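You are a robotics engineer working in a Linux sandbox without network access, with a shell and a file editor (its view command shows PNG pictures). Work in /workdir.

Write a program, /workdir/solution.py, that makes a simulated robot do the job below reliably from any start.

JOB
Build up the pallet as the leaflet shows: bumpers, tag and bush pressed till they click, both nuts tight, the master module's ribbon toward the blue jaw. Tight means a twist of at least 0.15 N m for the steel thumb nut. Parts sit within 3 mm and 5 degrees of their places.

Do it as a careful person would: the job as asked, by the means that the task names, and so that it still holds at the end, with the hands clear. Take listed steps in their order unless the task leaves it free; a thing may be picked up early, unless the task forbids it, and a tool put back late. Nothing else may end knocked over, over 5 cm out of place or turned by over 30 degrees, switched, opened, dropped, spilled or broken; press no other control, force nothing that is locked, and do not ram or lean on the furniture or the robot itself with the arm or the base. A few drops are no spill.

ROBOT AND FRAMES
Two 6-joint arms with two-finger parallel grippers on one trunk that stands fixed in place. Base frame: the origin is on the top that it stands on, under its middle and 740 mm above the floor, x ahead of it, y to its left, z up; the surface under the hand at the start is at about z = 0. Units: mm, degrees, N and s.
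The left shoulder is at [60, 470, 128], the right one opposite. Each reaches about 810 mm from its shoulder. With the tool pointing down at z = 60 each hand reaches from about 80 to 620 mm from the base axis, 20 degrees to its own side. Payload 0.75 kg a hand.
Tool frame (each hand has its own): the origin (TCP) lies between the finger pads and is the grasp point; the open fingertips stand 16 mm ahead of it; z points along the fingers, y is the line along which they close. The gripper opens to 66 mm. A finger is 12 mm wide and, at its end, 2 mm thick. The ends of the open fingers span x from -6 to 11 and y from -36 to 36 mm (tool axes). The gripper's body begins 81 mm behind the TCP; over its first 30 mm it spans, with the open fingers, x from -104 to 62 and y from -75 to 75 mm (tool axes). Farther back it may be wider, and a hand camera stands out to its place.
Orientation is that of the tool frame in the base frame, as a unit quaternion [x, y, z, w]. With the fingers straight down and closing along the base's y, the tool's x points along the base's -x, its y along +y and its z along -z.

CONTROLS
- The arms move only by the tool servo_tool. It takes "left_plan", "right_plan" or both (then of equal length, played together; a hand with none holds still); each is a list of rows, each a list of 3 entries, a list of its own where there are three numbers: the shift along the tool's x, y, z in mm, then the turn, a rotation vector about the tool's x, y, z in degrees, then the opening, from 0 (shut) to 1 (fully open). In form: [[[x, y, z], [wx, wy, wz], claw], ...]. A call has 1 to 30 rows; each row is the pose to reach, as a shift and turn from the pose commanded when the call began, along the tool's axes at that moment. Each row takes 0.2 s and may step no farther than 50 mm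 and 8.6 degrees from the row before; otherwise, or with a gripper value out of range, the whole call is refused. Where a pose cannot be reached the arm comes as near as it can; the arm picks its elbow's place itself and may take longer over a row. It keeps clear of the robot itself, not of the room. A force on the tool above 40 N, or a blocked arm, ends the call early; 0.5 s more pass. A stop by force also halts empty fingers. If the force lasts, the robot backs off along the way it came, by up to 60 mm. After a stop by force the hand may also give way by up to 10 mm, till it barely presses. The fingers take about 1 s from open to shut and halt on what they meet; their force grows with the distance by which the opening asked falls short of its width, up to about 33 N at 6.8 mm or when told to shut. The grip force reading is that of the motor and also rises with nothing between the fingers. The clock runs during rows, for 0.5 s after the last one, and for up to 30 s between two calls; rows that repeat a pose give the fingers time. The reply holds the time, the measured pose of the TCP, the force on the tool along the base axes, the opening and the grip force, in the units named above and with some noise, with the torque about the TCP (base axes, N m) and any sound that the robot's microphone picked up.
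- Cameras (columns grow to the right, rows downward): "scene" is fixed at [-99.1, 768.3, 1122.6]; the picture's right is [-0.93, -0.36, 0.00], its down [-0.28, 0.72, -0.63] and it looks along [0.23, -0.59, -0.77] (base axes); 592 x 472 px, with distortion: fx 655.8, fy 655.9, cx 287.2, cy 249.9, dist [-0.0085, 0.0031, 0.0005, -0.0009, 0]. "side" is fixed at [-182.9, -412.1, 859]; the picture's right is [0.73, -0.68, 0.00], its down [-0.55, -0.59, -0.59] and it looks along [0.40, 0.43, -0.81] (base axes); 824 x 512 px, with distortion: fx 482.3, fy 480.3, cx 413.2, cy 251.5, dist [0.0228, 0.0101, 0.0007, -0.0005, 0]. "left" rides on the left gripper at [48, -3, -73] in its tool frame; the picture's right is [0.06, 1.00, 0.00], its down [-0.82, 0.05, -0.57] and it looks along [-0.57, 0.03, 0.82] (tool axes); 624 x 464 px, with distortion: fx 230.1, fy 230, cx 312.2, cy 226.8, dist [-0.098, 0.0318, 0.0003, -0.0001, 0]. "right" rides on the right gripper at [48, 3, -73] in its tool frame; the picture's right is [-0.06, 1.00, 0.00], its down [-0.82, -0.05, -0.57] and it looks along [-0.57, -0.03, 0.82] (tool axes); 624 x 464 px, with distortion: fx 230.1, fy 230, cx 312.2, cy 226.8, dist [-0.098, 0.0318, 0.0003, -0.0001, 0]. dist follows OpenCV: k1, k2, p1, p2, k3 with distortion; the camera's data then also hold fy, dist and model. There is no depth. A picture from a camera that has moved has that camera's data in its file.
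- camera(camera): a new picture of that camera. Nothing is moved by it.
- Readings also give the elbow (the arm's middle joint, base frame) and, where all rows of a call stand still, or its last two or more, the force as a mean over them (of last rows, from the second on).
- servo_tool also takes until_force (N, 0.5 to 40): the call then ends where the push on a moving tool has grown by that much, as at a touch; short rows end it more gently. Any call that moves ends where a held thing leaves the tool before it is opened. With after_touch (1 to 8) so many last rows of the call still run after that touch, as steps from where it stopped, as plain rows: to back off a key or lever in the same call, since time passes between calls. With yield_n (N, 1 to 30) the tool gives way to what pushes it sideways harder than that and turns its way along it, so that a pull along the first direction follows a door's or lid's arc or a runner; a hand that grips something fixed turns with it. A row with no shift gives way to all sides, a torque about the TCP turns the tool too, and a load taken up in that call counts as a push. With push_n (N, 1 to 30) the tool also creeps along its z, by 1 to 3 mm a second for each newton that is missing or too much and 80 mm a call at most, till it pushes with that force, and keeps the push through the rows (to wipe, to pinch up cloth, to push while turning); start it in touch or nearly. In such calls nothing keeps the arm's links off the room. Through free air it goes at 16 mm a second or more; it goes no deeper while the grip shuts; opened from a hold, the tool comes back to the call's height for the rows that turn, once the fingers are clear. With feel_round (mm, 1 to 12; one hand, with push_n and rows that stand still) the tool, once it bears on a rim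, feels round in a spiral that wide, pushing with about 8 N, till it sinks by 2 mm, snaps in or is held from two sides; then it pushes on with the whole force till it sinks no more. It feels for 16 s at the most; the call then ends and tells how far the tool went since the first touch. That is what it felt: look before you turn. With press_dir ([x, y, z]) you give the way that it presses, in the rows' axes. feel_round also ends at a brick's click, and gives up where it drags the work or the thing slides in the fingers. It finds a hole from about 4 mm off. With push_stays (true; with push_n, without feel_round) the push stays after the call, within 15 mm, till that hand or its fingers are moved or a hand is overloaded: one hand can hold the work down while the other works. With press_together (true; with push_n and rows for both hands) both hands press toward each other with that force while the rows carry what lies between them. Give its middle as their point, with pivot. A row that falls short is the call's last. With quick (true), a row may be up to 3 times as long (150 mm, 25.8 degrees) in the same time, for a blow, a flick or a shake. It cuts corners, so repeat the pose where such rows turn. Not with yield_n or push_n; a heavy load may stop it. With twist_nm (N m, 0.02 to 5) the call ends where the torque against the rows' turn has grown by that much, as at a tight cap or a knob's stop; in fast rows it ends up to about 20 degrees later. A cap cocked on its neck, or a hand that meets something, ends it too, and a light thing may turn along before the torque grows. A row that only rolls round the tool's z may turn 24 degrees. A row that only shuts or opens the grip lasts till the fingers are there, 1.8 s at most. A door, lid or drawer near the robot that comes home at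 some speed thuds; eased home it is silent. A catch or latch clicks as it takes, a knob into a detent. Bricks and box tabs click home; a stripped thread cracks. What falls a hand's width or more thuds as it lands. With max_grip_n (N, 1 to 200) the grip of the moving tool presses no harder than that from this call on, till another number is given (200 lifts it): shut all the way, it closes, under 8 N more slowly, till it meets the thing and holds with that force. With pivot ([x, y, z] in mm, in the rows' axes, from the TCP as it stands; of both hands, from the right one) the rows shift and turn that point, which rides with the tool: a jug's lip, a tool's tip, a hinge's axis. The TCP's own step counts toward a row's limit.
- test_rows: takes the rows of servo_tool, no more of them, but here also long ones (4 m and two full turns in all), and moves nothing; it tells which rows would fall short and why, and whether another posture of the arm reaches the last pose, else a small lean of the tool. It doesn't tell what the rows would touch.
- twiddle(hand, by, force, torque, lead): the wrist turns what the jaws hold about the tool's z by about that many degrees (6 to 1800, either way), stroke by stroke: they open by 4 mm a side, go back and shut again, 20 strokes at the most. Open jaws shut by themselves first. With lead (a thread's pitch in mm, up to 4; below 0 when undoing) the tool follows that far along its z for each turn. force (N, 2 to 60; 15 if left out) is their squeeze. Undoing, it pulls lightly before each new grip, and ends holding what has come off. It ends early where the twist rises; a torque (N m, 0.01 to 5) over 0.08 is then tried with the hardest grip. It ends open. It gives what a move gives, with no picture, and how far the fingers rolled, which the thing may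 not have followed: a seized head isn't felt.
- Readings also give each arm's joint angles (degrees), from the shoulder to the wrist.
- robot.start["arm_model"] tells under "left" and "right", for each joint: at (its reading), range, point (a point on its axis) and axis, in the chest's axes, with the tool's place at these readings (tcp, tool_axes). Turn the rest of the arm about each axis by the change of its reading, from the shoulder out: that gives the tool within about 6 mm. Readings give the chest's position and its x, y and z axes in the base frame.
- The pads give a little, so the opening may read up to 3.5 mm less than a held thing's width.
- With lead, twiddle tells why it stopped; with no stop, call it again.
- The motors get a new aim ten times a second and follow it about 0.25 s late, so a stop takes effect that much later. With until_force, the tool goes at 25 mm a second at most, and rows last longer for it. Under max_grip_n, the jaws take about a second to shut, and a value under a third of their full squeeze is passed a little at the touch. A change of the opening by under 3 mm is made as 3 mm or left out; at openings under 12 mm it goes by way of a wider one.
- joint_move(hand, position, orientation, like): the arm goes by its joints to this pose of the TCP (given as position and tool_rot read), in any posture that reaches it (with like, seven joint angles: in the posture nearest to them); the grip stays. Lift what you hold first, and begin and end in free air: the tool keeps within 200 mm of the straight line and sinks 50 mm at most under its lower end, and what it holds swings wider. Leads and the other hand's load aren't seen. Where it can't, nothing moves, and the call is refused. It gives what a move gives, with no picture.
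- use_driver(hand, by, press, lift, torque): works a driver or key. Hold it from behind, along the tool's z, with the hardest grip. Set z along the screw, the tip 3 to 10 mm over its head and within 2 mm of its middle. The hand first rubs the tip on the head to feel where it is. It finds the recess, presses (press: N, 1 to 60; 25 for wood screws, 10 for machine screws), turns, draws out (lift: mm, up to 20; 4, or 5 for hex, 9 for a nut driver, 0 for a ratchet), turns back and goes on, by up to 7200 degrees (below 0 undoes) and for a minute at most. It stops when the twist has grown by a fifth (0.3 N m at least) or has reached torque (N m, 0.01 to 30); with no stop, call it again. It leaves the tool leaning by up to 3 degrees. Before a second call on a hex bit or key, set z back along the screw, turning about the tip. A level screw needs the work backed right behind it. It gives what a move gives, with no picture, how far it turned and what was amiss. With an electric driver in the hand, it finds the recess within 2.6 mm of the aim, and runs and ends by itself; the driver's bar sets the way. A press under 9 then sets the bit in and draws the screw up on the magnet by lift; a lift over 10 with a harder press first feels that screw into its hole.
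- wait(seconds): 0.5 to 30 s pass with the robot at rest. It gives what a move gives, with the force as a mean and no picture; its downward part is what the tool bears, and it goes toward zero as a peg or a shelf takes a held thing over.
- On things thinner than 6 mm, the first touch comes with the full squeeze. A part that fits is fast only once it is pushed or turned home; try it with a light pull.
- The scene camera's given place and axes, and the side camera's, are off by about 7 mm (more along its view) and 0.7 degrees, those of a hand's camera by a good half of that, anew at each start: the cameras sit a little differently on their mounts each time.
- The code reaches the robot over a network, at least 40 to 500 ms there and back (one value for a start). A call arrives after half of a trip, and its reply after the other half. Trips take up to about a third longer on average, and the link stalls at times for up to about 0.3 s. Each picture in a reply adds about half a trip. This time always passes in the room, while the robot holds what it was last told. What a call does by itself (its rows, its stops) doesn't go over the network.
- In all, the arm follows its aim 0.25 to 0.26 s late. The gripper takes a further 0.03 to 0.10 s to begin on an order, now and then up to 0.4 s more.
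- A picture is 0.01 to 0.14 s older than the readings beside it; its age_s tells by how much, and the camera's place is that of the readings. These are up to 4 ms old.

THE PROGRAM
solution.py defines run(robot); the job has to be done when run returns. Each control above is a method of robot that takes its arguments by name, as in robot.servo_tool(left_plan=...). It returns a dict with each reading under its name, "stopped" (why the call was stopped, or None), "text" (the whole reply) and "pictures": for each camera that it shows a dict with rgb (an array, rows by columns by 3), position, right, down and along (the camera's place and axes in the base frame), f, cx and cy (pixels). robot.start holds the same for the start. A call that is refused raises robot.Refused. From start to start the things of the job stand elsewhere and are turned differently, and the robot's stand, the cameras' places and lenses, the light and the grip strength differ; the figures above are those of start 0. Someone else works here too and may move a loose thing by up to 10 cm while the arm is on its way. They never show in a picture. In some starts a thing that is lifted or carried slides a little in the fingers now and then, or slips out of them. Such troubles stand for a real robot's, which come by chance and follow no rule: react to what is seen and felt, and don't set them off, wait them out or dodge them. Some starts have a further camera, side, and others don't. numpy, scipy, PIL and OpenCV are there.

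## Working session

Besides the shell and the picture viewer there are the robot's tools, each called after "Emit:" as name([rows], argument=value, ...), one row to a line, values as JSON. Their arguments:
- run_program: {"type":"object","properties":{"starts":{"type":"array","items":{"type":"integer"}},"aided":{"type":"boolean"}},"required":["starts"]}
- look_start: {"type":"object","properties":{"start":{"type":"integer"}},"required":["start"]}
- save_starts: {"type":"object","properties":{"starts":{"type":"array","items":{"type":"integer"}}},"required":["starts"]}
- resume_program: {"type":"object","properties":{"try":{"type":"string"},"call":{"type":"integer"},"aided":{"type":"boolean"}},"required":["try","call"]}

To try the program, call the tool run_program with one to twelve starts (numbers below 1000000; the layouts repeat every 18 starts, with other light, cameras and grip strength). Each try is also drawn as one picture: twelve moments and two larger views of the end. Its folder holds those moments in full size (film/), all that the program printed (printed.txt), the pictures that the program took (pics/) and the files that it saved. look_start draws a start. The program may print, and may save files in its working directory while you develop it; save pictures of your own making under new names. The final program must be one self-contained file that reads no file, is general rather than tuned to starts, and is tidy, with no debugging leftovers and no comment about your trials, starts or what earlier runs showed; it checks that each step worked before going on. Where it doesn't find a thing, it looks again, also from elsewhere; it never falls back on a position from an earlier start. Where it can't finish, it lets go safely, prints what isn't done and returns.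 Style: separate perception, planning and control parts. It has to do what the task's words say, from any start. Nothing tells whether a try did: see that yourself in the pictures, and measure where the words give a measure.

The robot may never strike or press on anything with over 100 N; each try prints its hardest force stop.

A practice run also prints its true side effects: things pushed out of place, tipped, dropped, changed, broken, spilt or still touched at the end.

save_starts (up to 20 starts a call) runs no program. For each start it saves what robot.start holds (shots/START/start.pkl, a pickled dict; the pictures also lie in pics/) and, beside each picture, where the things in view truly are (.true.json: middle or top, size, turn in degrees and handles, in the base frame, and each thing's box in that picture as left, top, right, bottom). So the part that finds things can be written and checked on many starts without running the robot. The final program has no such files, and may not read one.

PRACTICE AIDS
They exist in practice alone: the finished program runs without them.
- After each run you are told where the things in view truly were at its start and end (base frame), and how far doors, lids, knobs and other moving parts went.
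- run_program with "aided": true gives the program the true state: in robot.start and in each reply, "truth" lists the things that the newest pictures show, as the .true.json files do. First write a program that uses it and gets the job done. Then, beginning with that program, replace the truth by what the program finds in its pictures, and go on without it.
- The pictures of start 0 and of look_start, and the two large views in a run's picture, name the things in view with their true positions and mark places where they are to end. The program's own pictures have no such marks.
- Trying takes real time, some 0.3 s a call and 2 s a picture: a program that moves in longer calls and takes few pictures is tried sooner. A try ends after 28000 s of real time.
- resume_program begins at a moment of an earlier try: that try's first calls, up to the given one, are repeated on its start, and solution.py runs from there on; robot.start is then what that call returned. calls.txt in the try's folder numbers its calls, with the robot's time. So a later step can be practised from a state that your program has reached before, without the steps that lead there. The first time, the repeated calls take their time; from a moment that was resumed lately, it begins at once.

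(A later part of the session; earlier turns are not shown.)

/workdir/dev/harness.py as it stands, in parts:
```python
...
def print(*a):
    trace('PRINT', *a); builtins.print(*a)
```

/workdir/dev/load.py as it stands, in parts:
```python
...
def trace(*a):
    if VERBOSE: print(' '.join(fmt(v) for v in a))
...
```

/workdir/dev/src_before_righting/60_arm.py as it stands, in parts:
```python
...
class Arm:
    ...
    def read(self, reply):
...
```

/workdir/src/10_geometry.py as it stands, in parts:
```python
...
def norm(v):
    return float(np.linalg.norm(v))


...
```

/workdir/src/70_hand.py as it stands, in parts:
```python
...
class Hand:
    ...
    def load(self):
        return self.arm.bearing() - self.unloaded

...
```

Emit:
run_program(starts=[69,70,71,72,73,74,75,76,77,78,79,80], aided=true)

```text
start 69: the program ran to its end; ended at 1522 s after 799 calls; force stops 0; side effects: none; picture: runs/041_start69/film.png
truly, at the start (base frame, mm): switch target middle [249.0, -308.0, 10.0], turned 19.0 degrees; spacer pillar middle [197.0, 246.0, 14.0], turned -69.0 degrees; spacer pillar middle [301.0, -465.0, 14.0], turned -71.0 degrees; nest plate middle [281.0, 203.0, 13.0], turned -69.0 degrees; nest insert middle [317.0, -301.0, 11.0], turned -71.0 degrees; jaw block middle [339.0, -368.0, 15.0], turned -71.0 degrees; master module middle [361.0, -431.0, 18.0], turned 109.0 degrees; lens sleeve middle [244.0, 125.0, 16.0], turned -69.0 degrees; corner bumper middle [136.0, 223.0, 11.0], turned -69.0 degrees; corner bumper middle [240.0, -485.0, 11.0], turned -71.0 degrees; corner bumper middle [157.0, 169.0, 11.0], turned -69.0 degrees; corner bumper middle [221.0, -430.0, 11.0], turned -71.0 degrees; steel thumb nut middle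 [219.0, 190.0, 12.0], turned -69.0 degrees; steel thumb nut middle [282.0, -408.0, 12.0], turned -71.0 degrees; data tag middle [179.0, 111.0, 11.0], turned -69.0 degrees; sleeve bush middle [201.0, -372.0, 11.0], turned -71.0 degrees
truly, at the end (base frame, mm): switch target middle [216.0, -125.0, 20.0], turned -90.0 degrees; spacer pillar middle [275.0, -42.0, 24.0], turned -69.0 degrees; spacer pillar middle [274.0, -158.0, 24.0], turned -73.0 degrees; nest plate middle [275.0, -100.0, 42.0], turned -90.0 degrees; nest insert middle [275.0, -88.0, 49.0], turned -91.0 degrees; jaw block middle [275.0, -119.0, 52.0], turned -90.0 degrees; master module middle [275.0, -88.0, 66.0], turned -90.0 degrees; lens sleeve middle [332.0, -101.0, 29.0], turned -161.0 degrees; corner bumper middle [208.0, -34.0, 21.0], turned -87.0 degrees; corner bumper middle [340.0, -167.0, 21.0], turned -87.0 degrees; corner bumper middle [340.0, -35.0, 21.0], turned -82.0 degrees; corner bumper middle [208.0, -166.0, 21.0], turned 137.0 degrees; steel thumb nut middle [274.0, -42.0, 49.0], turned -109.0 degrees; steel thumb nut middle [274.0, -158.0, 49.0], turned -97.0 degrees; data tag middle [216.0, -74.0, 21.0], turned -73.0 degrees; sleeve bush middle [332.0, -101.0, 21.0], turned -86.0 degrees
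The pallet is built up.

start 70: the program ran to its end; ended at 1170 s after 779 calls; force stops 0; side effects: none; picture: runs/041_start70/film.png
truly, at the start (base frame, mm): switch target middle [286.0, -202.0, 10.0], turned -2.0 degrees; spacer pillar middle [216.0, 290.0, 14.0], turned -115.0 degrees; spacer pillar middle [281.0, -367.0, 14.0], turned -92.0 degrees; nest plate middle [244.0, 200.0, 13.0], turned -115.0 degrees; nest insert middle [352.0, -218.0, 11.0], turned -92.0 degrees; jaw block middle [351.0, -288.0, 15.0], turned -92.0 degrees; master module middle [349.0, -355.0, 18.0], turned 88.0 degrees; lens sleeve middle [161.0, 172.0, 16.0], turned -115.0 degrees; corner bumper middle [157.0, 317.0, 11.0], turned -115.0 degrees; corner bumper middle [216.0, -365.0, 11.0], turned -92.0 degrees; corner bumper middle [132.0, 265.0, 11.0], turned -115.0 degrees; corner bumper middle [218.0, -307.0, 11.0], turned -92.0 degrees; steel thumb nut middle [191.0, 236.0, 12.0], turned -115.0 degrees; steel thumb nut middle [283.0, -307.0, 12.0], turned -92.0 degrees; data tag middle [106.0, 208.0, 11.0], turned -115.0 degrees; sleeve bush middle [220.0, -245.0, 11.0], turned -92.0 degrees
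truly, at the end (base frame, mm): switch target middle [166.0, -78.0, 20.0], turned -90.0 degrees; spacer pillar middle [223.0, -111.0, 24.0], turned 2.0 degrees; spacer pillar middle [225.0, 5.0, 24.0], turned -93.0 degrees; nest plate middle [224.0, -53.0, 42.0], turned -90.0 degrees; nest insert middle [225.0, -41.0, 49.0], turned -90.0 degrees; jaw block middle [225.0, -72.0, 52.0], turned -90.0 degrees; master module middle [224.0, -40.0, 66.0], turned -90.0 degrees; lens sleeve middle [282.0, -53.0, 29.0], turned -115.0 degrees; corner bumper middle [291.0, 13.0, 21.0], turned -41.0 degrees; corner bumper middle [290.0, -119.0, 21.0], turned -123.0 degrees; corner bumper middle [158.0, 14.0, 21.0], turned -147.0 degrees; corner bumper middle [158.0, -118.0, 21.0], turned -62.0 degrees; steel thumb nut middle [224.0, -111.0, 49.0], turned -4.0 degrees; steel thumb nut middle [224.0, 5.0, 49.0], turned -114.0 degrees; data tag middle [166.0, -26.0, 21.0], turned -116.0 degrees; sleeve bush middle [282.0, -53.0, 21.0], turned -92.0 degrees
The pallet is built up.

start 71: the program ran to its end; ended at 1364 s after 800 calls; force stops 0; side effects: none; picture: runs/041_start71/film.png
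truly, at the start (base frame, mm): switch target middle [152.0, -156.0, 10.0], turned 20.0 degrees; spacer pillar middle [324.0, 420.0, 14.0], turned -118.0 degrees; spacer pillar middle [208.0, -311.0, 14.0], turned -70.0 degrees; nest plate middle [346.0, 328.0, 13.0], turned -118.0 degrees; nest insert middle [220.0, -148.0, 11.0], turned -70.0 degrees; jaw block middle [244.0, -213.0, 15.0], turned -70.0 degrees; master module middle [267.0, -276.0, 18.0], turned 110.0 degrees; lens sleeve middle [262.0, 305.0, 16.0], turned -118.0 degrees; corner bumper middle [267.0, 451.0, 11.0], turned -118.0 degrees; corner bumper middle [147.0, -334.0, 11.0], turned -70.0 degrees; corner bumper middle [239.0, 400.0, 11.0], turned -118.0 degrees; corner bumper middle [128.0, -279.0, 11.0], turned -70.0 degrees; steel thumb nut middle [296.0, 367.0, 12.0], turned -118.0 degrees; steel thumb nut middle [188.0, -255.0, 12.0], turned -70.0 degrees; data tag middle [210.0, 345.0, 11.0], turned -118.0 degrees; sleeve bush middle [106.0, -221.0, 11.0], turned -70.0 degrees
truly, at the end (base frame, mm): switch target middle [214.0, 29.0, 20.0], turned 89.0 degrees; spacer pillar middle [272.0, -4.0, 24.0], turned -71.0 degrees; nest plate middle [273.0, 54.0, 42.0], turned -90.0 degrees; nest insert middle [273.0, 66.0, 49.0], turned -91.0 degrees; jaw block middle [273.0, 35.0, 52.0], turned -90.0 degrees; master module middle [273.0, 67.0, 66.0], turned -91.0 degrees; lens sleeve middle [330.0, 54.0, 29.0], turned -119.0 degrees; corner bumper middle [206.0, -11.0, 21.0], turned -120.0 degrees; corner bumper middle [207.0, 121.0, 21.0], turned 168.0 degrees; corner bumper middle [339.0, 120.0, 21.0], turned -104.0 degrees; corner bumper middle [338.0, -12.0, 21.0], turned -73.0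 degrees; steel thumb nut middle [273.0, 112.0, 49.0], turned -145.0 degrees; steel thumb nut middle [272.0, -4.0, 49.0], turned -93.0 degrees; data tag middle [215.0, 81.0, 21.0], turned 151.0 degrees; sleeve bush middle [331.0, 54.0, 21.0], turned 6.0 degrees; white kit tray middle [288.0, 343.0, 4.0], turned -118.0 degrees
The pallet is built up.

start 72: the program ran to its end; ended at 1034 s after 644 calls; force stops 0; side effects: none; picture: runs/041_start72/film.png
truly, at the start (base frame, mm): switch target middle [201.0, -188.0, 10.0], turned 17.0 degrees; spacer pillar middle [269.0, 376.0, 14.0], turned -70.0 degrees; spacer pillar middle [249.0, -346.0, 14.0], turned -73.0 degrees; nest plate middle [352.0, 331.0, 13.0], turned -70.0 degrees; nest insert middle [269.0, -183.0, 11.0], turned -73.0 degrees; jaw block middle [290.0, -249.0, 15.0], turned -73.0 degrees; master module middle [310.0, -313.0, 18.0], turned 107.0 degrees; lens sleeve middle [313.0, 254.0, 16.0], turned -70.0 degrees; corner bumper middle [208.0, 354.0, 11.0], turned -70.0 degrees; corner bumper middle [187.0, -365.0, 11.0], turned -73.0 degrees; corner bumper middle [228.0, 299.0, 11.0], turned -70.0 degrees; corner bumper middle [170.0, -309.0, 11.0], turned -73.0 degrees; steel thumb nut middle [289.0, 320.0, 12.0], turned -70.0 degrees; steel thumb nut middle [232.0, -288.0, 12.0], turned -73.0 degrees; data tag middle [249.0, 241.0, 11.0], turned -70.0 degrees; sleeve bush middle [152.0, -250.0, 11.0], turned -73.0 degrees
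truly, at the end (base frame, mm): switch target middle [215.0, -24.0, 20.0], turned 90.0 degrees; spacer pillar middle [274.0, 59.0, 24.0], turned -73.0 degrees; spacer pillar middle [274.0, -57.0, 24.0], turned -74.0 degrees; nest plate middle [274.0, 1.0, 42.0], turned -90.0 degrees; nest insert middle [274.0, 14.0, 49.0], turned -90.0 degrees; jaw block middle [273.0, -18.0, 52.0], turned -90.0 degrees; master module middle [275.0, 14.0, 66.0], turned -90.0 degrees; lens sleeve middle [332.0, 1.0, 29.0], turned -72.0 degrees; corner bumper middle [339.0, 67.0, 21.0], turned -26.0 degrees; corner bumper middle [207.0, -65.0, 21.0], turned 121.0 degrees; corner bumper middle [207.0, 67.0, 21.0], turned -102.0 degrees; corner bumper middle [339.0, -65.0, 21.0], turned -120.0 degrees; steel thumb nut middle [273.0, 59.0, 49.0], turned -97.0 degrees; steel thumb nut middle [273.0, -57.0, 49.0], turned -101.0 degrees; data tag middle [215.0, 27.0, 21.0], turned -86.0 degrees; sleeve bush middle [331.0, 1.0, 21.0], turned -75.0 degrees
The pallet is built up.

start 73: the program ran to its end; ended at 1228 s after 799 calls; force stops 0; side effects: none; picture: runs/041_start73/film.png
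truly, at the start (base frame, mm): switch target middle [217.0, -113.0, 10.0], turned 13.0 degrees; spacer pillar middle [289.0, 414.0, 14.0], turned -92.0 degrees; spacer pillar middle [253.0, -274.0, 14.0], turned -77.0 degrees; nest plate middle [350.0, 342.0, 13.0], turned -92.0 degrees; nest insert middle [286.0, -113.0, 11.0], turned -77.0 degrees; jaw block middle [301.0, -182.0, 15.0], turned -77.0 degrees; master module middle [316.0, -247.0, 18.0], turned 103.0 degrees; lens sleeve middle [285.0, 284.0, 16.0], turned -92.0 degrees; corner bumper middle [224.0, 416.0, 11.0], turned -92.0 degrees; corner bumper middle [190.0, -288.0, 11.0], turned -77.0 degrees; corner bumper middle [222.0, 358.0, 11.0], turned -92.0 degrees; corner bumper middle [177.0, -232.0, 11.0], turned -77.0 degrees; steel thumb nut middle [287.0, 354.0, 12.0], turned -92.0 degrees; steel thumb nut middle [240.0, -216.0, 12.0], turned -77.0 degrees; data tag middle [220.0, 296.0, 11.0], turned -92.0 degrees; sleeve bush middle [164.0, -171.0, 11.0], turned -77.0 degrees
truly, at the end (base frame, mm): switch target middle [213.0, 76.0, 20.0], turned 89.0 degrees; spacer pillar middle [272.0, 159.0, 24.0], turned -94.0 degrees; spacer pillar middle [270.0, 43.0, 24.0], turned -79.0 degrees; nest plate middle [271.0, 100.0, 42.0], turned -91.0 degrees; nest insert middle [271.0, 113.0, 49.0], turned 89.0 degrees; jaw block middle [271.0, 81.0, 52.0], turned -91.0 degrees; master module middle [271.0, 112.0, 66.0], turned -91.0 degrees; lens sleeve middle [328.0, 100.0, 29.0], turned -93.0 degrees; corner bumper middle [204.0, 36.0, 21.0], turned 177.0 degrees; corner bumper middle [336.0, 34.0, 21.0], turned -80.0 degrees; corner bumper middle [338.0, 166.0, 21.0], turned -63.0 degrees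; corner bumper middle [206.0, 168.0, 21.0], turned 27.0 degrees; steel thumb nut middle [272.0, 159.0, 49.0], turned -114.0 degrees; steel thumb nut middle [270.0, 43.0, 49.0], turned -110.0 degrees; data tag middle [213.0, 128.0, 21.0], turned -109.0 degrees; sleeve bush middle [329.0, 100.0, 21.0], turned -64.0 degrees
The pallet is built up.

start 74: the program ran to its end; ended at 1374 s after 770 calls; force stops 0; side effects: none; picture: runs/041_start74/film.png
truly, at the start (base frame, mm): switch target middle [249.0, -205.0, 10.0], turned 6.0 degrees; spacer pillar middle [165.0, 294.0, 14.0], turned -68.0 degrees; spacer pillar middle [267.0, -369.0, 14.0], turned -84.0 degrees; nest plate middle [250.0, 253.0, 13.0], turned -68.0 degrees; nest insert middle [317.0, -213.0, 11.0], turned -84.0 degrees; jaw block middle [325.0, -282.0, 15.0], turned -84.0 degrees; master module middle [333.0, -349.0, 18.0], turned 96.0 degrees; lens sleeve middle [214.0, 174.0, 16.0], turned -68.0 degrees; corner bumper middle [105.0, 270.0, 11.0], turned -68.0 degrees; corner bumper middle [203.0, -377.0, 11.0], turned -84.0 degrees; corner bumper middle [127.0, 216.0, 11.0], turned -68.0 degrees; corner bumper middle [196.0, -319.0, 11.0], turned -84.0 degrees; steel thumb nut middle [188.0, 239.0, 12.0], turned -68.0 degrees; steel thumb nut middle [261.0, -310.0, 12.0], turned -84.0 degrees; data tag middle [150.0, 159.0, 11.0], turned -68.0 degrees; sleeve bush middle [189.0, -257.0, 11.0], turned -84.0 degrees
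truly, at the end (base frame, mm): switch target middle [166.0, -80.0, 20.0], turned 90.0 degrees; spacer pillar middle [225.0, -112.0, 24.0], turned 111.0 degrees; spacer pillar middle [224.0, 3.0, 24.0], turned -82.0 degrees; nest plate middle [224.0, -55.0, 42.0], turned -90.0 degrees; nest insert middle [225.0, -43.0, 49.0], turned -90.0 degrees; jaw block middle [225.0, -74.0, 52.0], turned -89.0 degrees; master module middle [225.0, -43.0, 66.0], turned -90.0 degrees; lens sleeve middle [283.0, -54.0, 29.0], turned -75.0 degrees; corner bumper middle [291.0, -120.0, 21.0], turned 97.0 degrees; corner bumper middle [290.0, 12.0, 21.0], turned -83.0 degrees; corner bumper middle [158.0, 12.0, 21.0], turned -82.0 degrees; corner bumper middle [159.0, -120.0, 21.0], turned -53.0 degrees; steel thumb nut middle [224.0, -112.0, 49.0], turned 27.0 degrees; steel thumb nut middle [224.0, 4.0, 49.0], turned -107.0 degrees; data tag middle [166.0, -28.0, 21.0], turned -68.0 degrees; sleeve bush middle [282.0, -54.0, 21.0], turned -82.0 degrees
Trying again: the lens sleeve isn't where it was seen
The pallet is built up.

start 75: the program ran to its end; ended at 1300 s after 805 calls; force stops 0; side effects: none; picture: runs/041_start75/film.png
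truly, at the start (base frame, mm): switch target middle [239.0, -94.0, 10.0], turned 7.0 degrees; spacer pillar middle [331.0, 481.0, 14.0], turned -102.0 degrees; spacer pillar middle [257.0, -258.0, 14.0], turned -83.0 degrees; nest plate middle [379.0, 400.0, 13.0], turned -102.0 degrees; nest insert middle [307.0, -101.0, 11.0], turned -83.0 degrees; jaw block middle [315.0, -171.0, 15.0], turned -83.0 degrees; master module middle [323.0, -238.0, 18.0], turned 97.0 degrees; lens sleeve middle [305.0, 354.0, 16.0], turned -102.0 degrees; corner bumper middle [268.0, 494.0, 11.0], turned -102.0 degrees; corner bumper middle [193.0, -266.0, 11.0], turned -83.0 degrees; corner bumper middle [256.0, 437.0, 11.0], turned -102.0 degrees; corner bumper middle [186.0, -208.0, 11.0], turned -83.0 degrees; steel thumb nut middle [319.0, 422.0, 12.0], turned -102.0 degrees; steel thumb nut middle [251.0, -199.0, 12.0], turned -83.0 degrees; data tag middle [244.0, 377.0, 11.0], turned -102.0 degrees; sleeve bush middle [179.0, -146.0, 11.0], turned -83.0 degrees
truly, at the end (base frame, mm): switch target middle [213.0, 78.0, 20.0], turned 89.0 degrees; spacer pillar middle [272.0, 160.0, 24.0], turned -103.0 degrees; spacer pillar middle [270.0, 45.0, 24.0], turned -86.0 degrees; nest plate middle [271.0, 102.0, 42.0], turned -91.0 degrees; nest insert middle [271.0, 114.0, 49.0], turned -91.0 degrees; jaw block middle [271.0, 83.0, 52.0], turned -91.0 degrees; master module middle [271.0, 113.0, 66.0], turned -91.0 degrees; lens sleeve middle [329.0, 101.0, 29.0], turned -103.0 degrees; corner bumper middle [206.0, 170.0, 21.0], turned -104.0 degrees; corner bumper middle [338.0, 168.0, 21.0], turned -55.0 degrees; corner bumper middle [336.0, 36.0, 21.0], turned -102.0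 degrees; corner bumper middle [204.0, 38.0, 21.0], turned -70.0 degrees; steel thumb nut middle [272.0, 161.0, 49.0], turned -128.0 degrees; steel thumb nut middle [270.0, 45.0, 49.0], turned -113.0 degrees; data tag middle [214.0, 130.0, 21.0], turned -73.0 degrees; sleeve bush middle [329.0, 102.0, 21.0], turned -72.0 degrees
The pallet is built up.

start 76: the program ran to its end; ended at 1379 s after 833 calls; force stops 0; side effects: none; picture: runs/041_start76/film.png
truly, at the start (base frame, mm): switch target middle [256.0, -320.0, 10.0], turned 8.0 degrees; spacer pillar middle [211.0, 241.0, 14.0], turned -102.0 degrees; spacer pillar middle [280.0, -483.0, 14.0], turned -82.0 degrees; nest plate middle [258.0, 159.0, 13.0], turned -102.0 degrees; nest insert middle [324.0, -325.0, 11.0], turned -82.0 degrees; jaw block middle [334.0, -394.0, 15.0], turned -82.0 degrees; master module middle [344.0, -460.0, 18.0], turned 98.0 degrees; lens sleeve middle [184.0, 114.0, 16.0], turned -102.0 degrees; corner bumper middle [148.0, 255.0, 11.0], turned -102.0 degrees; corner bumper middle [216.0, -492.0, 11.0], turned -82.0 degrees; corner bumper middle [135.0, 198.0, 11.0], turned -102.0 degrees; corner bumper middle [207.0, -435.0, 11.0], turned -82.0 degrees; steel thumb nut middle [198.0, 183.0, 12.0], turned -102.0 degrees; steel thumb nut middle [271.0, -423.0, 12.0], turned -82.0 degrees; data tag middle [122.0, 138.0, 11.0], turned -102.0 degrees; sleeve bush middle [198.0, -374.0, 11.0], turned -82.0 degrees
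truly, at the end (base frame, mm): switch target middle [214.0, -129.0, 20.0], turned 89.0 degrees; spacer pillar middle [273.0, -46.0, 24.0], turned -102.0 degrees; spacer pillar middle [272.0, -161.0, 24.0], turned -79.0 degrees; nest plate middle [273.0, -103.0, 42.0], turned -91.0 degrees; nest insert middle [273.0, -92.0, 49.0], turned -91.0 degrees; jaw block middle [273.0, -123.0, 52.0], turned -91.0 degrees; master module middle [273.0, -91.0, 66.0], turned -91.0 degrees; lens sleeve middle [330.0, -104.0, 29.0], turned -116.0 degrees; corner bumper middle [207.0, -37.0, 21.0], turned -118.0 degrees; corner bumper middle [339.0, -38.0, 21.0], turned -34.0 degrees; corner bumper middle [206.0, -169.0, 21.0], turned -167.0 degrees; corner bumper middle [338.0, -170.0, 21.0], turned -157.0 degrees; steel thumb nut middle [273.0, -45.0, 49.0], turned -126.0 degrees; steel thumb nut middle [272.0, -161.0, 49.0], turned -106.0 degrees; data tag middle [215.0, -77.0, 21.0], turned -103.0 degrees; sleeve bush middle [330.0, -104.0, 21.0], turned -98.0 degrees
Trying again: the corner bumper isn't where it was seen
The pallet is built up.

start 77: the program ran to its end; ended at 989 s after 658 calls; force stops 0; side effects: none; picture: runs/041_start77/film.png
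truly, at the start (base frame, mm): switch target middle [260.0, -208.0, 10.0], turned 23.0 degrees; spacer pillar middle [267.0, 385.0, 14.0], turned -92.0 degrees; spacer pillar middle [324.0, -360.0, 14.0], turned -67.0 degrees; nest plate middle [327.0, 312.0, 13.0], turned -92.0 degrees; nest insert middle [328.0, -196.0, 11.0], turned -67.0 degrees; jaw block middle [355.0, -261.0, 15.0], turned -67.0 degrees; master module middle [381.0, -322.0, 18.0], turned 113.0 degrees; lens sleeve middle [262.0, 255.0, 16.0], turned -92.0 degrees; corner bumper middle [202.0, 387.0, 11.0], turned -92.0 degrees; corner bumper middle [264.0, -386.0, 11.0], turned -67.0 degrees; corner bumper middle [200.0, 329.0, 11.0], turned -92.0 degrees; corner bumper middle [242.0, -332.0, 11.0], turned -67.0 degrees; steel thumb nut middle [265.0, 325.0, 12.0], turned -92.0 degrees; steel thumb nut middle [301.0, -305.0, 12.0], turned -67.0 degrees; data tag middle [197.0, 267.0, 11.0], turned -92.0 degrees; sleeve bush middle [218.0, -275.0, 11.0], turned -67.0 degrees
truly, at the end (base frame, mm): switch target middle [213.0, -23.0, 20.0], turned 91.0 degrees; spacer pillar middle [270.0, 62.0, 24.0], turned -90.0 degrees; spacer pillar middle [273.0, -54.0, 24.0], turned -66.0 degrees; nest plate middle [271.0, 4.0, 42.0], turned -88.0 degrees; nest insert middle [271.0, 16.0, 49.0], turned -88.0 degrees; jaw block middle [272.0, -15.0, 52.0], turned -88.0 degrees; master module middle [271.0, 17.0, 66.0], turned -88.0 degrees; lens sleeve middle [329.0, 6.0, 29.0], turned -106.0 degrees; corner bumper middle [335.0, 72.0, 21.0], turned -30.0 degrees; corner bumper middle [207.0, -64.0, 21.0], turned -97.0 degrees; corner bumper middle [203.0, 68.0, 21.0], turned 35.0 degrees;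 corner bumper middle [339.0, -60.0, 21.0], turned -66.0 degrees; steel thumb nut middle [269.0, 62.0, 49.0], turned -117.0 degrees; steel thumb nut middle [273.0, -54.0, 49.0], turned -91.0 degrees; data tag middle [212.0, 28.0, 21.0], turned -106.0 degrees; sleeve bush middle [329.0, 6.0, 21.0], turned -67.0 degrees
Trying again: the corner bumper isn't where it was seen
The pallet is built up.

start 78: the program ran to its end; ended at 1173 s after 772 calls; force stops 0; side effects: none; picture: runs/041_start78/film.png
truly, at the start (base frame, mm): switch target middle [244.0, -126.0, 10.0], turned 25.0 degrees; spacer pillar middle [267.0, 459.0, 14.0], turned -90.0 degrees; spacer pillar middle [313.0, -276.0, 14.0], turned -65.0 degrees; nest plate middle [331.0, 390.0, 13.0], turned -90.0 degrees; nest insert middle [311.0, -112.0, 11.0], turned -65.0 degrees; jaw block middle [340.0, -176.0, 15.0], turned -65.0 degrees; master module middle [368.0, -237.0, 18.0], turned 115.0 degrees; lens sleeve middle [268.0, 330.0, 16.0], turned -90.0 degrees; corner bumper middle [202.0, 459.0, 11.0], turned -90.0 degrees; corner bumper middle [254.0, -303.0, 11.0], turned -65.0 degrees; corner bumper middle [203.0, 401.0, 11.0], turned -90.0 degrees; corner bumper middle [230.0, -251.0, 11.0], turned -65.0 degrees; steel thumb nut middle [268.0, 400.0, 12.0], turned -90.0 degrees; steel thumb nut middle [288.0, -222.0, 12.0], turned -65.0 degrees; data tag middle [203.0, 339.0, 11.0], turned -90.0 degrees; sleeve bush middle [204.0, -194.0, 11.0], turned -65.0 degrees
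truly, at the end (base frame, mm): switch target middle [214.0, 77.0, 20.0], turned 90.0 degrees; spacer pillar middle [272.0, 162.0, 24.0], turned -89.0 degrees; spacer pillar middle [272.0, 45.0, 24.0], turned -64.0 degrees; nest plate middle [272.0, 103.0, 42.0], turned -90.0 degrees; nest insert middle [272.0, 115.0, 49.0], turned -90.0 degrees; jaw block middle [272.0, 84.0, 52.0], turned -90.0 degrees; master module middle [272.0, 114.0, 66.0], turned -90.0 degrees; lens sleeve middle [330.0, 104.0, 29.0], turned -90.0 degrees; corner bumper middle [337.0, 170.0, 21.0], turned -44.0 degrees; corner bumper middle [338.0, 38.0, 21.0], turned -64.0 degrees; corner bumper middle [206.0, 37.0, 21.0], turned 180.0 degrees; corner bumper middle [205.0, 169.0, 21.0], turned -35.0 degrees; steel thumb nut middle [271.0, 161.0, 49.0], turned -114.0 degrees; steel thumb nut middle [272.0, 45.0, 49.0], turned -88.0 degrees; data tag middle [214.0, 129.0, 21.0], turned -120.0 degrees; sleeve bush middle [330.0, 104.0, 21.0], turned -125.0 degrees
Trying again: the sleeve bush isn't where it was seen
The pallet is built up.

start 79: the program ran to its end; ended at 1083 s after 722 calls; force stops 0; side effects: none; picture: runs/041_start79/film.png
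truly, at the start (base frame, mm): switch target middle [243.0, -143.0, 10.0], turned -3.0 degrees; spacer pillar middle [311.0, 384.0, 14.0], turned -90.0 degrees; spacer pillar middle [235.0, -308.0, 14.0], turned -93.0 degrees; nest plate middle [374.0, 314.0, 13.0], turned -90.0 degrees; nest insert middle [309.0, -161.0, 11.0], turned -93.0 degrees; jaw block middle [306.0, -231.0, 15.0], turned -93.0 degrees; master module middle [303.0, -298.0, 18.0], turned 87.0 degrees; lens sleeve middle [311.0, 254.0, 16.0], turned -90.0 degrees; corner bumper middle [246.0, 384.0, 11.0], turned -90.0 degrees; corner bumper middle [170.0, -304.0, 11.0], turned -93.0 degrees; corner bumper middle [246.0, 326.0, 11.0], turned -90.0 degrees; corner bumper middle [173.0, -246.0, 11.0], turned -93.0 degrees; steel thumb nut middle [311.0, 324.0, 12.0], turned -90.0 degrees; steel thumb nut middle [238.0, -248.0, 12.0], turned -93.0 degrees; data tag middle [246.0, 264.0, 11.0], turned -90.0 degrees; sleeve bush middle [176.0, -184.0, 11.0], turned -93.0 degrees
truly, at the end (base frame, mm): switch target middle [215.0, 25.0, 20.0], turned -90.0 degrees; spacer pillar middle [274.0, 108.0, 24.0], turned -90.0 degrees; spacer pillar middle [273.0, -8.0, 24.0], turned -92.0 degrees; nest plate middle [273.0, 50.0, 42.0], turned -90.0 degrees; nest insert middle [273.0, 62.0, 49.0], turned -90.0 degrees; jaw block middle [273.0, 30.0, 52.0], turned -90.0 degrees; master module middle [272.0, 62.0, 66.0], turned -90.0 degrees; lens sleeve middle [331.0, 50.0, 29.0], turned -103.0 degrees; corner bumper middle [340.0, 116.0, 21.0], turned -90.0 degrees; corner bumper middle [339.0, -16.0, 21.0], turned -123.0 degrees; corner bumper middle [208.0, 117.0, 21.0], turned -120.0 degrees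; corner bumper middle [207.0, -15.0, 21.0], turned -73.0 degrees; steel thumb nut middle [273.0, 108.0, 49.0], turned -111.0 degrees; steel thumb nut middle [273.0, -8.0, 49.0], turned -115.0 degrees; data tag middle [215.0, 77.0, 21.0], turned -106.0 degrees; sleeve bush middle [331.0, 50.0, 21.0], turned -77.0 degrees
Trying again: the lens sleeve isn't where it was seen
The pallet is built up.

start 80: the program ran to its end; ended at 1375 s after 778 calls; force stops 0; side effects: none; picture: runs/041_start80/film.png
truly, at the start (base frame, mm): switch target middle [195.0, -124.0, 10.0], turned 23.0 degrees; spacer pillar middle [268.0, 474.0, 14.0], turned -91.0 degrees; spacer pillar middle [260.0, -275.0, 14.0], turned -67.0 degrees; nest plate middle [330.0, 403.0, 13.0], turned -91.0 degrees; nest insert middle [262.0, -111.0, 11.0], turned -67.0 degrees; jaw block middle [290.0, -175.0, 15.0], turned -67.0 degrees; master module middle [316.0, -237.0, 18.0], turned 113.0 degrees; lens sleeve middle [266.0, 344.0, 16.0], turned -91.0 degrees; corner bumper middle [203.0, 475.0, 11.0], turned -91.0 degrees; corner bumper middle [200.0, -301.0, 11.0], turned -67.0 degrees; corner bumper middle [202.0, 417.0, 11.0], turned -91.0 degrees; corner bumper middle [177.0, -248.0, 11.0], turned -67.0 degrees; steel thumb nut middle [267.0, 414.0, 12.0], turned -91.0 degrees; steel thumb nut middle [236.0, -220.0, 12.0], turned -67.0 degrees; data tag middle [201.0, 355.0, 11.0], turned -91.0 degrees; sleeve bush middle [153.0, -191.0, 11.0], turned -67.0 degrees
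truly, at the end (base frame, mm): switch target middle [216.0, 78.0, 20.0], turned 90.0 degrees; spacer pillar middle [273.0, 162.0, 24.0], turned -91.0 degrees; spacer pillar middle [273.0, 46.0, 24.0], turned -66.0 degrees; nest plate middle [273.0, 104.0, 42.0], turned -90.0 degrees; nest insert middle [274.0, 115.0, 49.0], turned -89.0 degrees; jaw block middle [273.0, 84.0, 52.0], turned -90.0 degrees; master module middle [274.0, 115.0, 66.0], turned -89.0 degrees; lens sleeve middle [331.0, 104.0, 29.0], turned -102.0 degrees; corner bumper middle [340.0, 39.0, 21.0], turned -136.0 degrees; corner bumper middle [208.0, 38.0, 21.0], turned -35.0 degrees; corner bumper middle [338.0, 171.0, 21.0], turned -16.0 degrees; corner bumper middle [206.0, 170.0, 21.0], turned 39.0 degrees; steel thumb nut middle [272.0, 162.0, 49.0], turned -113.0 degrees; steel thumb nut middle [274.0, 46.0, 49.0], turned -93.0 degrees; data tag middle [215.0, 130.0, 21.0], turned 149.0 degrees; sleeve bush middle [331.0, 105.0, 21.0], turned -125.0 degrees
Trying again: the nest insert isn't where it was seen
The pallet is built up.
```

```bash
cd /workdir && cat > /tmp/q.py <<'E'
import glob,pickle,re,os,collections,numpy as np
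fin=[];free=[];heard=collections.Counter(); snaps=[]; fmax=[]
for d in sorted(glob.glob('/workdir/runs/038*')+glob.glob('/workdir/runs/04[01]*')):
    L=open(d+'/trace.txt').read().split('\n')
    log=pickle.load(open(d+'/log.pkl','rb')); by={e['n']:e for e in log}
    s=0; fm=0
    for e in log:
        r=e['reply']
        if r.get('heard'):
            heard[str(r['heard'])]+=1; s+=str(r['heard']).count('snap')
        if e['call']=='servo_tool':
            side='left' if 'left_plan' in e['args'] else 'right'
            fm=max(fm,np.linalg.norm(r[side+'_wrist_force']))
            if 'twist_nm' in e['args'] and not r['stopped'] and len(e['args'][side+'_plan'])>10: free.append(r[side+'_torque'][2])
    snaps.append(s); fmax.append(fm)
    tw=[]
    for l in L:
        p=l.split()
        if len(p)>2 and p[1]=='twist': tw.append(float(p[2]))
        if len(p)>2 and p[1]=='stroke':
            if float(p[4])>0.235: fin.append((float(p[4]),float(p[6]),len(tw),max(tw),os.path.basename(d)))
            tw=[]
a=np.array([f[:4] for f in fin]); print(len(fin),'final twist pct',np.percentile(a[:,0],[0,5,25,50,95,100]),'height',np.percentile(a[:,1],[0,5,50,95,100]),'max',a[:,3].max())
print(sorted(fin)[:6]); print('free torque',len(free),np.percentile(free,[0,5,50,95,100]),np.std(free)); print(heard); print(snaps); print(np.round(fmax))
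E
python3 /tmp/q.py; grep -A32 "===== .* spacer pillar at" runs/040_start67/trace.txt runs/041_start71/trace.txt | grep TRUTH;  grep -h "TRUTH" runs/040_start67/trace.txt runs/041_start71/trace.txt | grep "14.00 34"
```

```text
70 final twist pct [0.25 0.29 0.29 0.3  0.33 0.34] height [-0.32   -0.2855 -0.2    -0.11   -0.09  ] max 0.43
[(0.25, -0.17, 11, 0.26, '040_start67'), (0.28, -0.14, 11, 0.29, '041_start76'), (0.29, -0.29, 11, 0.3, '040_start62'), (0.29, -0.29, 11, 0.31, '041_start69'), (0.29, -0.28, 11, 0.31, '038_start51'), (0.29, -0.26, 4, 0.29, '040_start59')]
free torque 420 [-0.04   -0.01    0.04    0.0805  0.12  ] 0.027562750505337838
Counter({'snap': 217, 'pop': 1})
[6, 6, 6, 6, 6, 6, 6, 6, 6, 6, 6, 7, 6, 6, 6, 6, 6, 6, 6, 6, 6, 6, 6, 6, 6, 6, 6, 6, 6, 6, 6, 6, 6, 6, 6, 6]
[32. 31. 23. 29. 31. 26. 28. 29. 28. 27. 26. 27. 28. 27. 28. 25. 22. 23.
 35. 28. 27. 23. 24. 30. 28. 23. 26. 28. 26. 28. 28. 29. 25. 28. 27. 27.]
runs/040_start67/trace.txt-356 TRUTH [3.1 -0.9] (14.00 34.00) 0 -78.00
runs/040_start67/trace.txt-393 TRUTH [3.6 -0.7] (14.00 34.00) 0 180.00
runs/041_start71/trace.txt-357 TRUTH [0.1 0.8] (14.00 34.00) 0 -118.00
runs/041_start71/trace.txt-391 TRUTH [0.8 0.7] (14.00 34.00) 0 -70.00
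356 TRUTH [3.1 -0.9] (14.00 34.00) 0 -78.00
393 TRUTH [3.6 -0.7] (14.00 34.00) 0 180.00
357 TRUTH [0.1 0.8] (14.00 34.00) 0 -118.00
391 TRUTH [0.8 0.7] (14.00 34.00) 0 -70.00
```

```bash
cd /workdir && cat src/10_geometry.py src/40_calibration.py
```

```text
import itertools

import cv2
import numpy as np
from scipy.spatial import ConvexHull
from scipy.spatial.transform import Rotation

# ======================================================================================
# Geometry. A pose is a 4 x 4 matrix, a twist is (shift in mm, turn in degrees).
# ======================================================================================

RAD = np.pi / 180


def pose(position=(0, 0, 0), rotation=None):
    T = np.eye(4)
    T[:3, 3] = position
    if rotation is not None:
        T[:3, :3] = rotation
    return T


def turn(vector):
    return cv2.Rodrigues(np.asarray(vector, float) * RAD)[0]


def turn_vector(rotation):
    return Rotation.from_matrix(rotation).as_rotvec(degrees=True)


def flat_pose(x, y, z=0.0, yaw=0.0):
    return pose((x, y, z), turn((0, 0, yaw)))


def inverse(T):
    return pose(-T[:3, :3].T @ T[:3, 3], T[:3, :3].T)


def carry(T, points):
    return np.asarray(points, float) @ T[:3, :3].T + T[:3, 3]


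def nudged(T, twist):
    """The pose shifted along and turned about its own axes."""
    return T @ pose(twist[:3], turn(twist[3:]))


def twist_between(A, B):
    """The twist in A's axes that takes A to B."""
    D = inverse(A) @ B
    return np.r_[D[:3, 3], turn_vector(D[:3, :3])]


def cross_matrix(v):
    return np.array([[0, -v[2], v[1]], [v[2], 0, -v[0]], [-v[1], v[0], 0]])


def twist_map(T):
    """Takes a twist in T's own axes to the same motion in the axes that T is given in."""
    R = T[:3, :3]
    return np.block([[R, cross_matrix(T[:3, 3]) @ R * RAD], [np.zeros((3, 3)), R]])


def yaw_of(T):
    return np.arctan2(T[1, 0] - T[0, 1], T[0, 0] + T[1, 1]) / RAD


def bearing_of(T):
    """The yaw of a pose that may be tilted by any angle about its y."""
    return np.arctan2(-T[0, 1], T[1, 1]) / RAD


def tilt_of(T):
    return np.arccos(np.clip(T[2, 2], -1, 1)) / RAD


def wrap(angle, period=360.0):
    return (angle + period / 2) % period - period / 2


def norm(v):
    return float(np.linalg.norm(v))


def ring(x, y, z, radius):
    angle = np.arange(12) * np.pi / 6
    return np.c_[x + radius * np.cos(angle), y + radius * np.sin(angle), np.full(12, z)]


class Shape:
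    """A rigid thing: the edges that a camera can see of it and the solids that hide things.
    Its edges count from about the given contrast on."""

    def __init__(self, contrast=9.0):
        self.contrast = contrast
        self.lines, self.circles, self.flanks = [], [], []
        self.drums, self.hulls = [], []

    def line(self, a, b):
        self.lines.append((np.array(a, float), np.array(b, float)))
        return self

    def circle(self, x, y, z, radius):
        self.circles.append((x, y, z, radius))
        return self

    def rectangle(self, x, y, z, length, width):
        corners = [(x + i * length / 2, y + j * width / 2, z)
                   for i, j in ((-1, -1), (1, -1), (1, 1), (-1, 1))]
        for k in range(4):
            self.line(corners[k], corners[(k + 1) % 4])
        return self

    def hull(self, points):
        self.hulls.append(np.unique(ConvexHull(points).equations.round(6), axis=0))
        return self

    def drum(self, x, y, bottom, top, radius, edges="top side foot"):
        self.drums.append((x, y, bottom, top, radius))
        if "top" in edges:
            self.circle(x, y, top, radius)
        if "foot" in edges:
            self.circle(x, y, bottom, radius)
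        if "side" in edges:
            self.flanks.append((x, y, bottom, top, radius))
        return self

    def block(self, x, y, bottom, top, length, width, edges="top side foot"):
        plan = [(x + i * length / 2, y + j * width / 2) for i in (-1, 1) for j in (-1, 1)]
        self.hull([(a, b, z) for a, b in plan for z in (bottom, top)])
        if "top" in edges:
            self.rectangle(x, y, top, length, width)
        if "foot" in edges:
            self.rectangle(x, y, bottom, length, width)
        if "side" in edges:
            for a, b in plan:
                self.line((a, b, bottom), (a, b, top))
        return self

    def add(self, other, placed):
        """Takes in another shape that stands upright at the given pose."""
        def moved(x, y):
            return tuple(carry(placed, (x, y, 0))[:2])
        lift, back = placed[2, 3], inverse(placed)
        self.lines += [(carry(placed, a), carry(placed, b)) for a, b in other.lines]
        self.circles += [(*moved(x, y), z + lift, r) for x, y, z, r in other.circles]
        for own, theirs in ((self.flanks, other.flanks), (self.drums, other.drums)):
            own += [(*moved(x, y), low + lift, high + lift, r) for x, y, low, high, r in theirs]
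        self.hulls += [planes @ back for planes in other.hulls]
        return self

    def edge_points(self, eye, pitch):
        """Points on the edges, `pitch` radians apart as seen from `eye`, with their tangents
        and the number of their edge."""
        lines = list(self.lines)
        for x, y, bottom, top, radius in self.flanks:
            reach = np.hypot(eye[0] - x, eye[1] - y)
            if reach > 1.2 * radius:
                bearing, spread = np.arctan2(eye[1] - y, eye[0] - x), np.arccos(radius / reach)
                for angle in (bearing - spread, bearing + spread):
                    a, b = x + radius * np.cos(angle), y + radius * np.sin(angle)
                    lines.append((np.array([a, b, bottom]), np.array([a, b, top])))
        points, tangents = [], []
        for a, b in lines:
            sight = (a + b) / 2 - eye
            count = int(norm(np.cross(b - a, sight)) / (sight @ sight) / pitch)
            share = np.arange(1, count) / max(count, 1)
            points.append(a + share[:, None] * (b - a))
            tangents.append(np.tile((b - a) / norm(b - a), (len(share), 1)))
        for x, y, z, radius in self.circles:
            count = max(8, int(2 * np.pi * radius / norm(eye - (x, y, z)) / pitch))
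            angle = np.arange(count) * 2 * np.pi / count
            spokes = np.c_[np.cos(angle), np.sin(angle), np.zeros(count)]
            points.append(spokes * radius + (x, y, z))
            tangents.append(np.cross((0, 0, 1), spokes))
        numbers = np.repeat(np.arange(len(points)), [len(p) for p in points])
        return np.vstack(points), np.vstack(tangents), numbers

    def hides(self, points, eye, margin):
        """Whether the solids, grown by `margin`, lie between each point and the eye."""
        ray = eye - points
        ray = np.where(np.abs(ray) < 1e-9, 1e-9, ray)
        hidden = np.zeros(len(points), bool)
        for x, y, bottom, top, radius in self.drums:
            offset = points[:, :2] - (x, y)
            a, b = (ray[:, :2] ** 2).sum(1), (offset * ray[:, :2]).sum(1)
            square = b * b - a * ((offset ** 2).sum(1) - (radius + margin) ** 2)
            root = np.sqrt(np.maximum(square, 0))
            ends = (np.array([[bottom - margin], [top + margin]]) - points[:, 2]) / ray[:, 2]
            enter = np.maximum.reduce([(-b - root) / a, ends.min(0), np.zeros(len(a))])
            leave = np.minimum.reduce([(-b + root) / a, ends.max(0), np.ones(len(a))])
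            hidden |= enter < leave
        for planes in self.hulls:
            rate = ray @ planes[:, :3].T
            rate = np.where(np.abs(rate) < 1e-9, 1e-9, rate)
            meet = (margin - planes[:, 3] - points @ planes[:, :3].T) / rate
            enter = np.where(rate < 0, meet, 0).max(1).clip(0, None)
            leave = np.where(rate > 0, meet, 1).min(1).clip(None, 1)
            hidden |= enter < leave
        return hidden

    def clearance(self, points):
        """About how far each point lies outside the solids."""
        gap = np.full(len(points), np.inf)
        for x, y, bottom, top, radius in self.drums:
            sideways = np.hypot(points[:, 0] - x, points[:, 1] - y) - radius
            gap = np.minimum(gap, np.maximum.reduce([sideways, points[:, 2] - top,
                                                     bottom - points[:, 2]]))
        for planes in self.hulls:
            gap = np.minimum(gap, (points @ planes[:, :3].T + planes[:, 3]).max(1))
        return gap


def clearance(points, things, within=320):
    """About how far the nearest point lies outside the (shape, pose) pairs round about."""
    points = np.asarray(points, float)
    middle = points.mean(0)
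    return min([shape.clearance(carry(inverse(placed), points)).min() for shape, placed in things
                if norm((placed[:3, 3] - middle)[:2]) < within] + [99.0])


class Chain:
    """The six moving joints of an arm."""

    JOINTS = [0, 1, 3, 4, 5, 6]
    REACH = 599.0       # from the shoulder to the wrist, with the elbow still a little bent

    def __init__(self, model, chest):
        self.rest = np.array(model["at"], float)[self.JOINTS]
        self.limits = np.array(model["range"], float)[self.JOINTS]
        self.points = np.array(model["point"], float)[self.JOINTS] + chest
        axes = np.array(model["axis"], float)[self.JOINTS]
        self.axes = axes / np.linalg.norm(axes, axis=1, keepdims=True)
        self.tool = pose(np.array(model["tcp"]) + chest,
                         Rotation.from_matrix(np.array(model["tool_axes"]).T).as_matrix())
        self.shoulder = self.points[1]
        self.wrist = carry(inverse(self.tool), self.points[4])
        self.roll_sign = np.sign(self.axes[5] @ self.tool[:3, 2])

    def forward(self, angles):
        """The tool's pose, and its twist in base axes for a degree of each joint."""
        R, shift = np.eye(3), np.zeros(3)
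        axes, points = np.empty((6, 3)), np.empty((6, 3))
        for k in range(6):
            axes[k], points[k] = R @ self.axes[k], R @ self.points[k] + shift
            R = R @ turn(self.axes[k] * (angles[k] - self.rest[k]))
            shift = points[k] - R @ self.points[k]
        T = pose(shift, R) @ self.tool
        return T, np.vstack([np.cross(axes, T[:3, 3] - points).T * RAD, axes.T])

    def place(self, angles):
        return self.forward(angles)[0]

    def slack(self, goal):
        """How much farther out the goal could lie."""
        offset = carry(goal, self.wrist) - self.shoulder
        return np.sqrt(max(self.REACH ** 2 - offset[2] ** 2, 0)) - norm(offset[:2])

    def solve(self, goal, angles):
        """The joint angles near the given ones that reach the goal, or come near it."""
        outward = turn((0, 0, self.heading(carry(goal, self.wrist))))[:, 0]
        goal = pose(outward * min(self.slack(goal), 0)) @ goal
        angles = np.array(angles, float)
        for _ in range(60):
            T, J = self.forward(angles)
            miss = np.r_[goal[:3, 3] - T[:3, 3], turn_vector(goal[:3, :3] @ T[:3, :3].T)]
            step = np.linalg.solve(J.T @ J + 1e-4 * np.eye(6), J.T @ miss)
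            size = np.abs(step).max()
            angles += step * min(1.0, 15 / max(size, 1e-9))
            angles[2] = max(angles[2], 20.0)
            if size < 1e-3:
                break
        return angles

    def reaches(self, goal):
        """Whether the joints get to a goal in which the tool leans, with some range to spare."""
        angles = self.rest * (0, 1, 1, 1, 1, 0)
        angles = self.solve(hand_pose(goal[:3, 3], self.heading(goal[:3, 3])), angles)
        angles[5] = self.roll_sign * -wrap(yaw_of(goal @ DOWN) - self.heading(goal[:3, 3]))
        angles = self.solve(goal, angles)
        return bool((np.abs(angles - self.limits.mean(1)) < np.ptp(self.limits, axis=1) / 2 - 8).all()
                    and angles[2] < 150 and abs(angles[3]) < 70 and angles[4] > 30
                    and self.slack(goal) > 10)

    def heading(self, position):
        return np.arctan2(position[1] - self.shoulder[1], position[0] - self.shoulder[0]) / RAD

    def span(self, position):
        return norm(np.asarray(position)[:2] - self.shoulder[:2])


# ======================================================================================
# Perception: where the hands truly are
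# ======================================================================================

class Calibration:
    """Joint offsets, sag and camera mount of both arms, and the pallet's place, from
    sightings of the pallet and of the fingers."""

    ARM_SPREAD = np.array([2.5, 1.5, 1.5, 4.5, 2.5, 3.5,        # joint offsets
                           0.5, 0.5,                            # sag of shoulder and elbow
                           2.6, 2.6, 5.0, 0.3, 0.3, 0.3])       # camera mount
    SIZE = len(ARM_SPREAD)
    DRIFT = np.array([0.03, 0.04, 0.06, 0.1, 0.1, 0.1])
    READING_SPREAD = np.array([0.15, 0.15, 0.2, 0.05, 0.05, 0.05])

    def __init__(self, chains, mounts):
        self.chains, self.mounts = chains, mounts
        self.slots = {side: k * self.SIZE for k, side in enumerate(chains)}
        self.covariance = variances(*self.ARM_SPREAD, *self.ARM_SPREAD, 30, 30, 10)
        self.values = np.zeros(len(self.covariance))
        self.loosen(0)

    def loosen(self, slide, side=None):
        """Sums up the sightings so far, and allows that the pallet may since have slid by
        some millimetres and that the given arm's offsets may have drifted."""
        drift = np.zeros(len(self.values))
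        drift[-3:] = slide, slide, 0.6 * slide
        if side:
            drift[self.slots[side]:self.slots[side] + 6] = self.DRIFT
        self.covariance = self.covariance + variances(*drift)
        self.prior, self.trust = self.values.copy(), np.linalg.inv(self.covariance)
        self.sightings = []

    @property
    def pallet(self):
        x, y, yaw = self.values[-3:]
        return flat_pose(x, y, 0, yaw)

    def expect_pallet(self, placed):
        self.prior[-3:] = self.values[-3:] = placed[0, 3], placed[1, 3], yaw_of(placed)

    def _own(self, side):
        return self.values[self.slots[side]:self.slots[side] + self.SIZE]

    def _levers(self, side, angles):
        J = self.chains[side].forward(angles)[1]
        return -J[2, 1:3] / RAD / 300 - (1.5, 1.0)

    def offsets(self, side, angles):
        own = self._own(side)
        offsets = own[:6].copy()
        offsets[1:3] += own[6:8] * self._levers(side, angles)
        return offsets

    def tool(self, side, angles):
        return self.chains[side].place(angles + self.offsets(side, angles))

    def mount(self, side):
        return nudged(self.mounts[side], self._own(side)[8:])

    def camera(self, side, angles):
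        return self.tool(side, angles) @ self.mount(side)

    def predict(self, side, angles):
        """The pallet (the tool, if no angles are given) in the camera's axes, how its twist
        depends on the values, and how it depends on a twist of the tool."""
        slot, rates = self.slots[side], np.zeros((6, len(self.values)))
        if angles is None:
            seen, by_tool = inverse(self.mount(side)), np.zeros((6, 6))
        else:
            T, J = self.chains[side].forward(angles + self.offsets(side, angles))
            seen = inverse(T @ self.mount(side)) @ self.pallet
            by_tool = -twist_map(inverse(self.pallet) @ pose(T[:3, 3]))
            rates[:, slot:slot + 6] = by_tool @ J
            rates[:, slot + 6:slot + 8] = by_tool @ J[:, 1:3] * self._levers(side, angles)
            rates[:3, -3:-1] = self.pallet[:2, :3].T
            rates[5, -1] = 1
        rates[:, slot + 8:slot + 14] = -twist_map(inverse(seen))
        return seen, rates, by_tool

    def expectation(self, side, angles, looseness=3.0):
        """A first guess and its covariance for a Fit of the pallet or of the fingers."""
        seen, rates, by_tool = self.predict(side, angles)
        noise = by_tool @ np.diag((looseness * self.READING_SPREAD) ** 2) @ by_tool.T
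        return seen, rates @ self.covariance @ rates.T + noise + 1e-4 * np.eye(6)

    def add(self, side, angles, fit):
        self.sightings.append((side, angles, fit.pose, fit.information))
        for _ in range(3):
            self._improve()

    def _improve(self):
        normal, pull = self.trust.copy(), self.trust @ (self.prior - self.values)
        for age, (side, angles, measured, information) in enumerate(reversed(self.sightings)):
            seen, rates, by_tool = self.predict(side, angles)
            noise = variances(0.1, 0.1, 0.1, 0.03, 0.03, 0.03)
            if angles is not None:
                noise = by_tool @ np.diag((1 + age) * self.READING_SPREAD ** 2) @ by_tool.T
            weight = np.linalg.solve(np.eye(6) + information @ noise, information)
            normal += rates.T @ weight @ rates
            pull += rates.T @ weight @ twist_between(seen, measured)
        self.covariance = np.linalg.inv(normal)
        self.values += self.covariance @ pull
```

```bash
cd /workdir && cat > /tmp/q.py <<'E'
import glob,pickle,re,os,collections,numpy as np
rows=[]
for d in sorted(glob.glob('/workdir/runs/03[148]*')+glob.glob('/workdir/runs/04[01]*')):
    L=open(d+'/trace.txt').read().split('\n')
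    log=pickle.load(open(d+'/log.pkl','rb')); by={e['n']:e for e in log}
    tw=[]; tries=[]; free=[]; back=[]; n0=None
    for l in L:
        p=l.split()
        if 'finish steel' in l: n0=int(p[0]); side=p[2]; tries=[]
        if len(p)>2 and p[1]=='twist': tw.append(float(p[2]))
        if len(p)>2 and p[1]=='stroke':
            if tw: tries.append(tw)
            if float(p[4])>0.235:
                n=int(p[0]); es=[e for e in log if n0<e['n']<=n and e['call']=='servo_tool' and side+'_plan' in e['args']]
                free=[e['reply'][side+'_torque'][2] for e in es if 'twist_nm' in e['args'] and not e['reply']['stopped']]
                back=[e['reply'][side+'_torque'][2] for e in es if e['args'][side+'_plan'][-1][1][2]<-100]
                rows.append((float(p[4]),os.path.basename(d),side,'grip %.0f'%es[-1]['reply'][side+'_gripper_force'],'free %.3f back %.3f'%(np.mean(free),np.mean(back)),len(tries),tries))
            tw=[]
rows.sort()
for r in rows[:7]: print(r)
print(len(rows),collections.Counter(r[5] for r in rows))
print([r for r in rows if r[5]>1][:4])
print(sorted(float(r[4].split()[1]) for r in rows)[::8]); print(sorted(int(r[3].split()[1]) for r in rows)[::8])
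E
python3 /tmp/q.py
```

```text
(0.25, '040_start67', 'left', 'grip 31', 'free 0.025 back 0.020', 1, [[0.15, 0.18, 0.23, 0.26, 0.23, 0.15, 0.12, 0.13, 0.14, 0.19, 0.24]])
(0.28, '041_start76', 'right', 'grip 33', 'free 0.045 back 0.001', 1, [[0.08, 0.19, 0.25, 0.26, 0.27, 0.29, 0.26, 0.19, 0.13, 0.09, 0.13]])
(0.29, '031_start25', 'left', 'grip 33', 'free 0.035 back 0.004', 1, [[0.29, 0.3]])
(0.29, '031_start29', 'left', 'grip 33', 'free 0.050 back -0.006', 1, [[0.19, 0.28, 0.24, 0.22, 0.17, -0.06, 0.09, 0.22, 0.29]])
(0.29, '031_start30', 'left', 'grip 33', 'free 0.015 back -0.011', 1, [[0.09, 0.18, 0.28, 0.29]])
(0.29, '031_start30', 'right', 'grip 33', 'free 0.045 back -0.010', 1, [[0.14, 0.16, 0.17, 0.16, 0.25, 0.27, 0.31]])
(0.29, '034_start39', 'left', 'grip 33', 'free 0.025 back -0.006', 1, [[0.14, 0.22, 0.22, 0.19, 0.27, 0.3]])
102 Counter({1: 102})
[]
[0.01, 0.02, 0.025, 0.03, 0.03, 0.033, 0.035, 0.037, 0.038, 0.042, 0.045, 0.048, 0.052]
[27, 30, 31, 32, 32, 33, 33, 33, 33, 33, 33, 33, 33]
```

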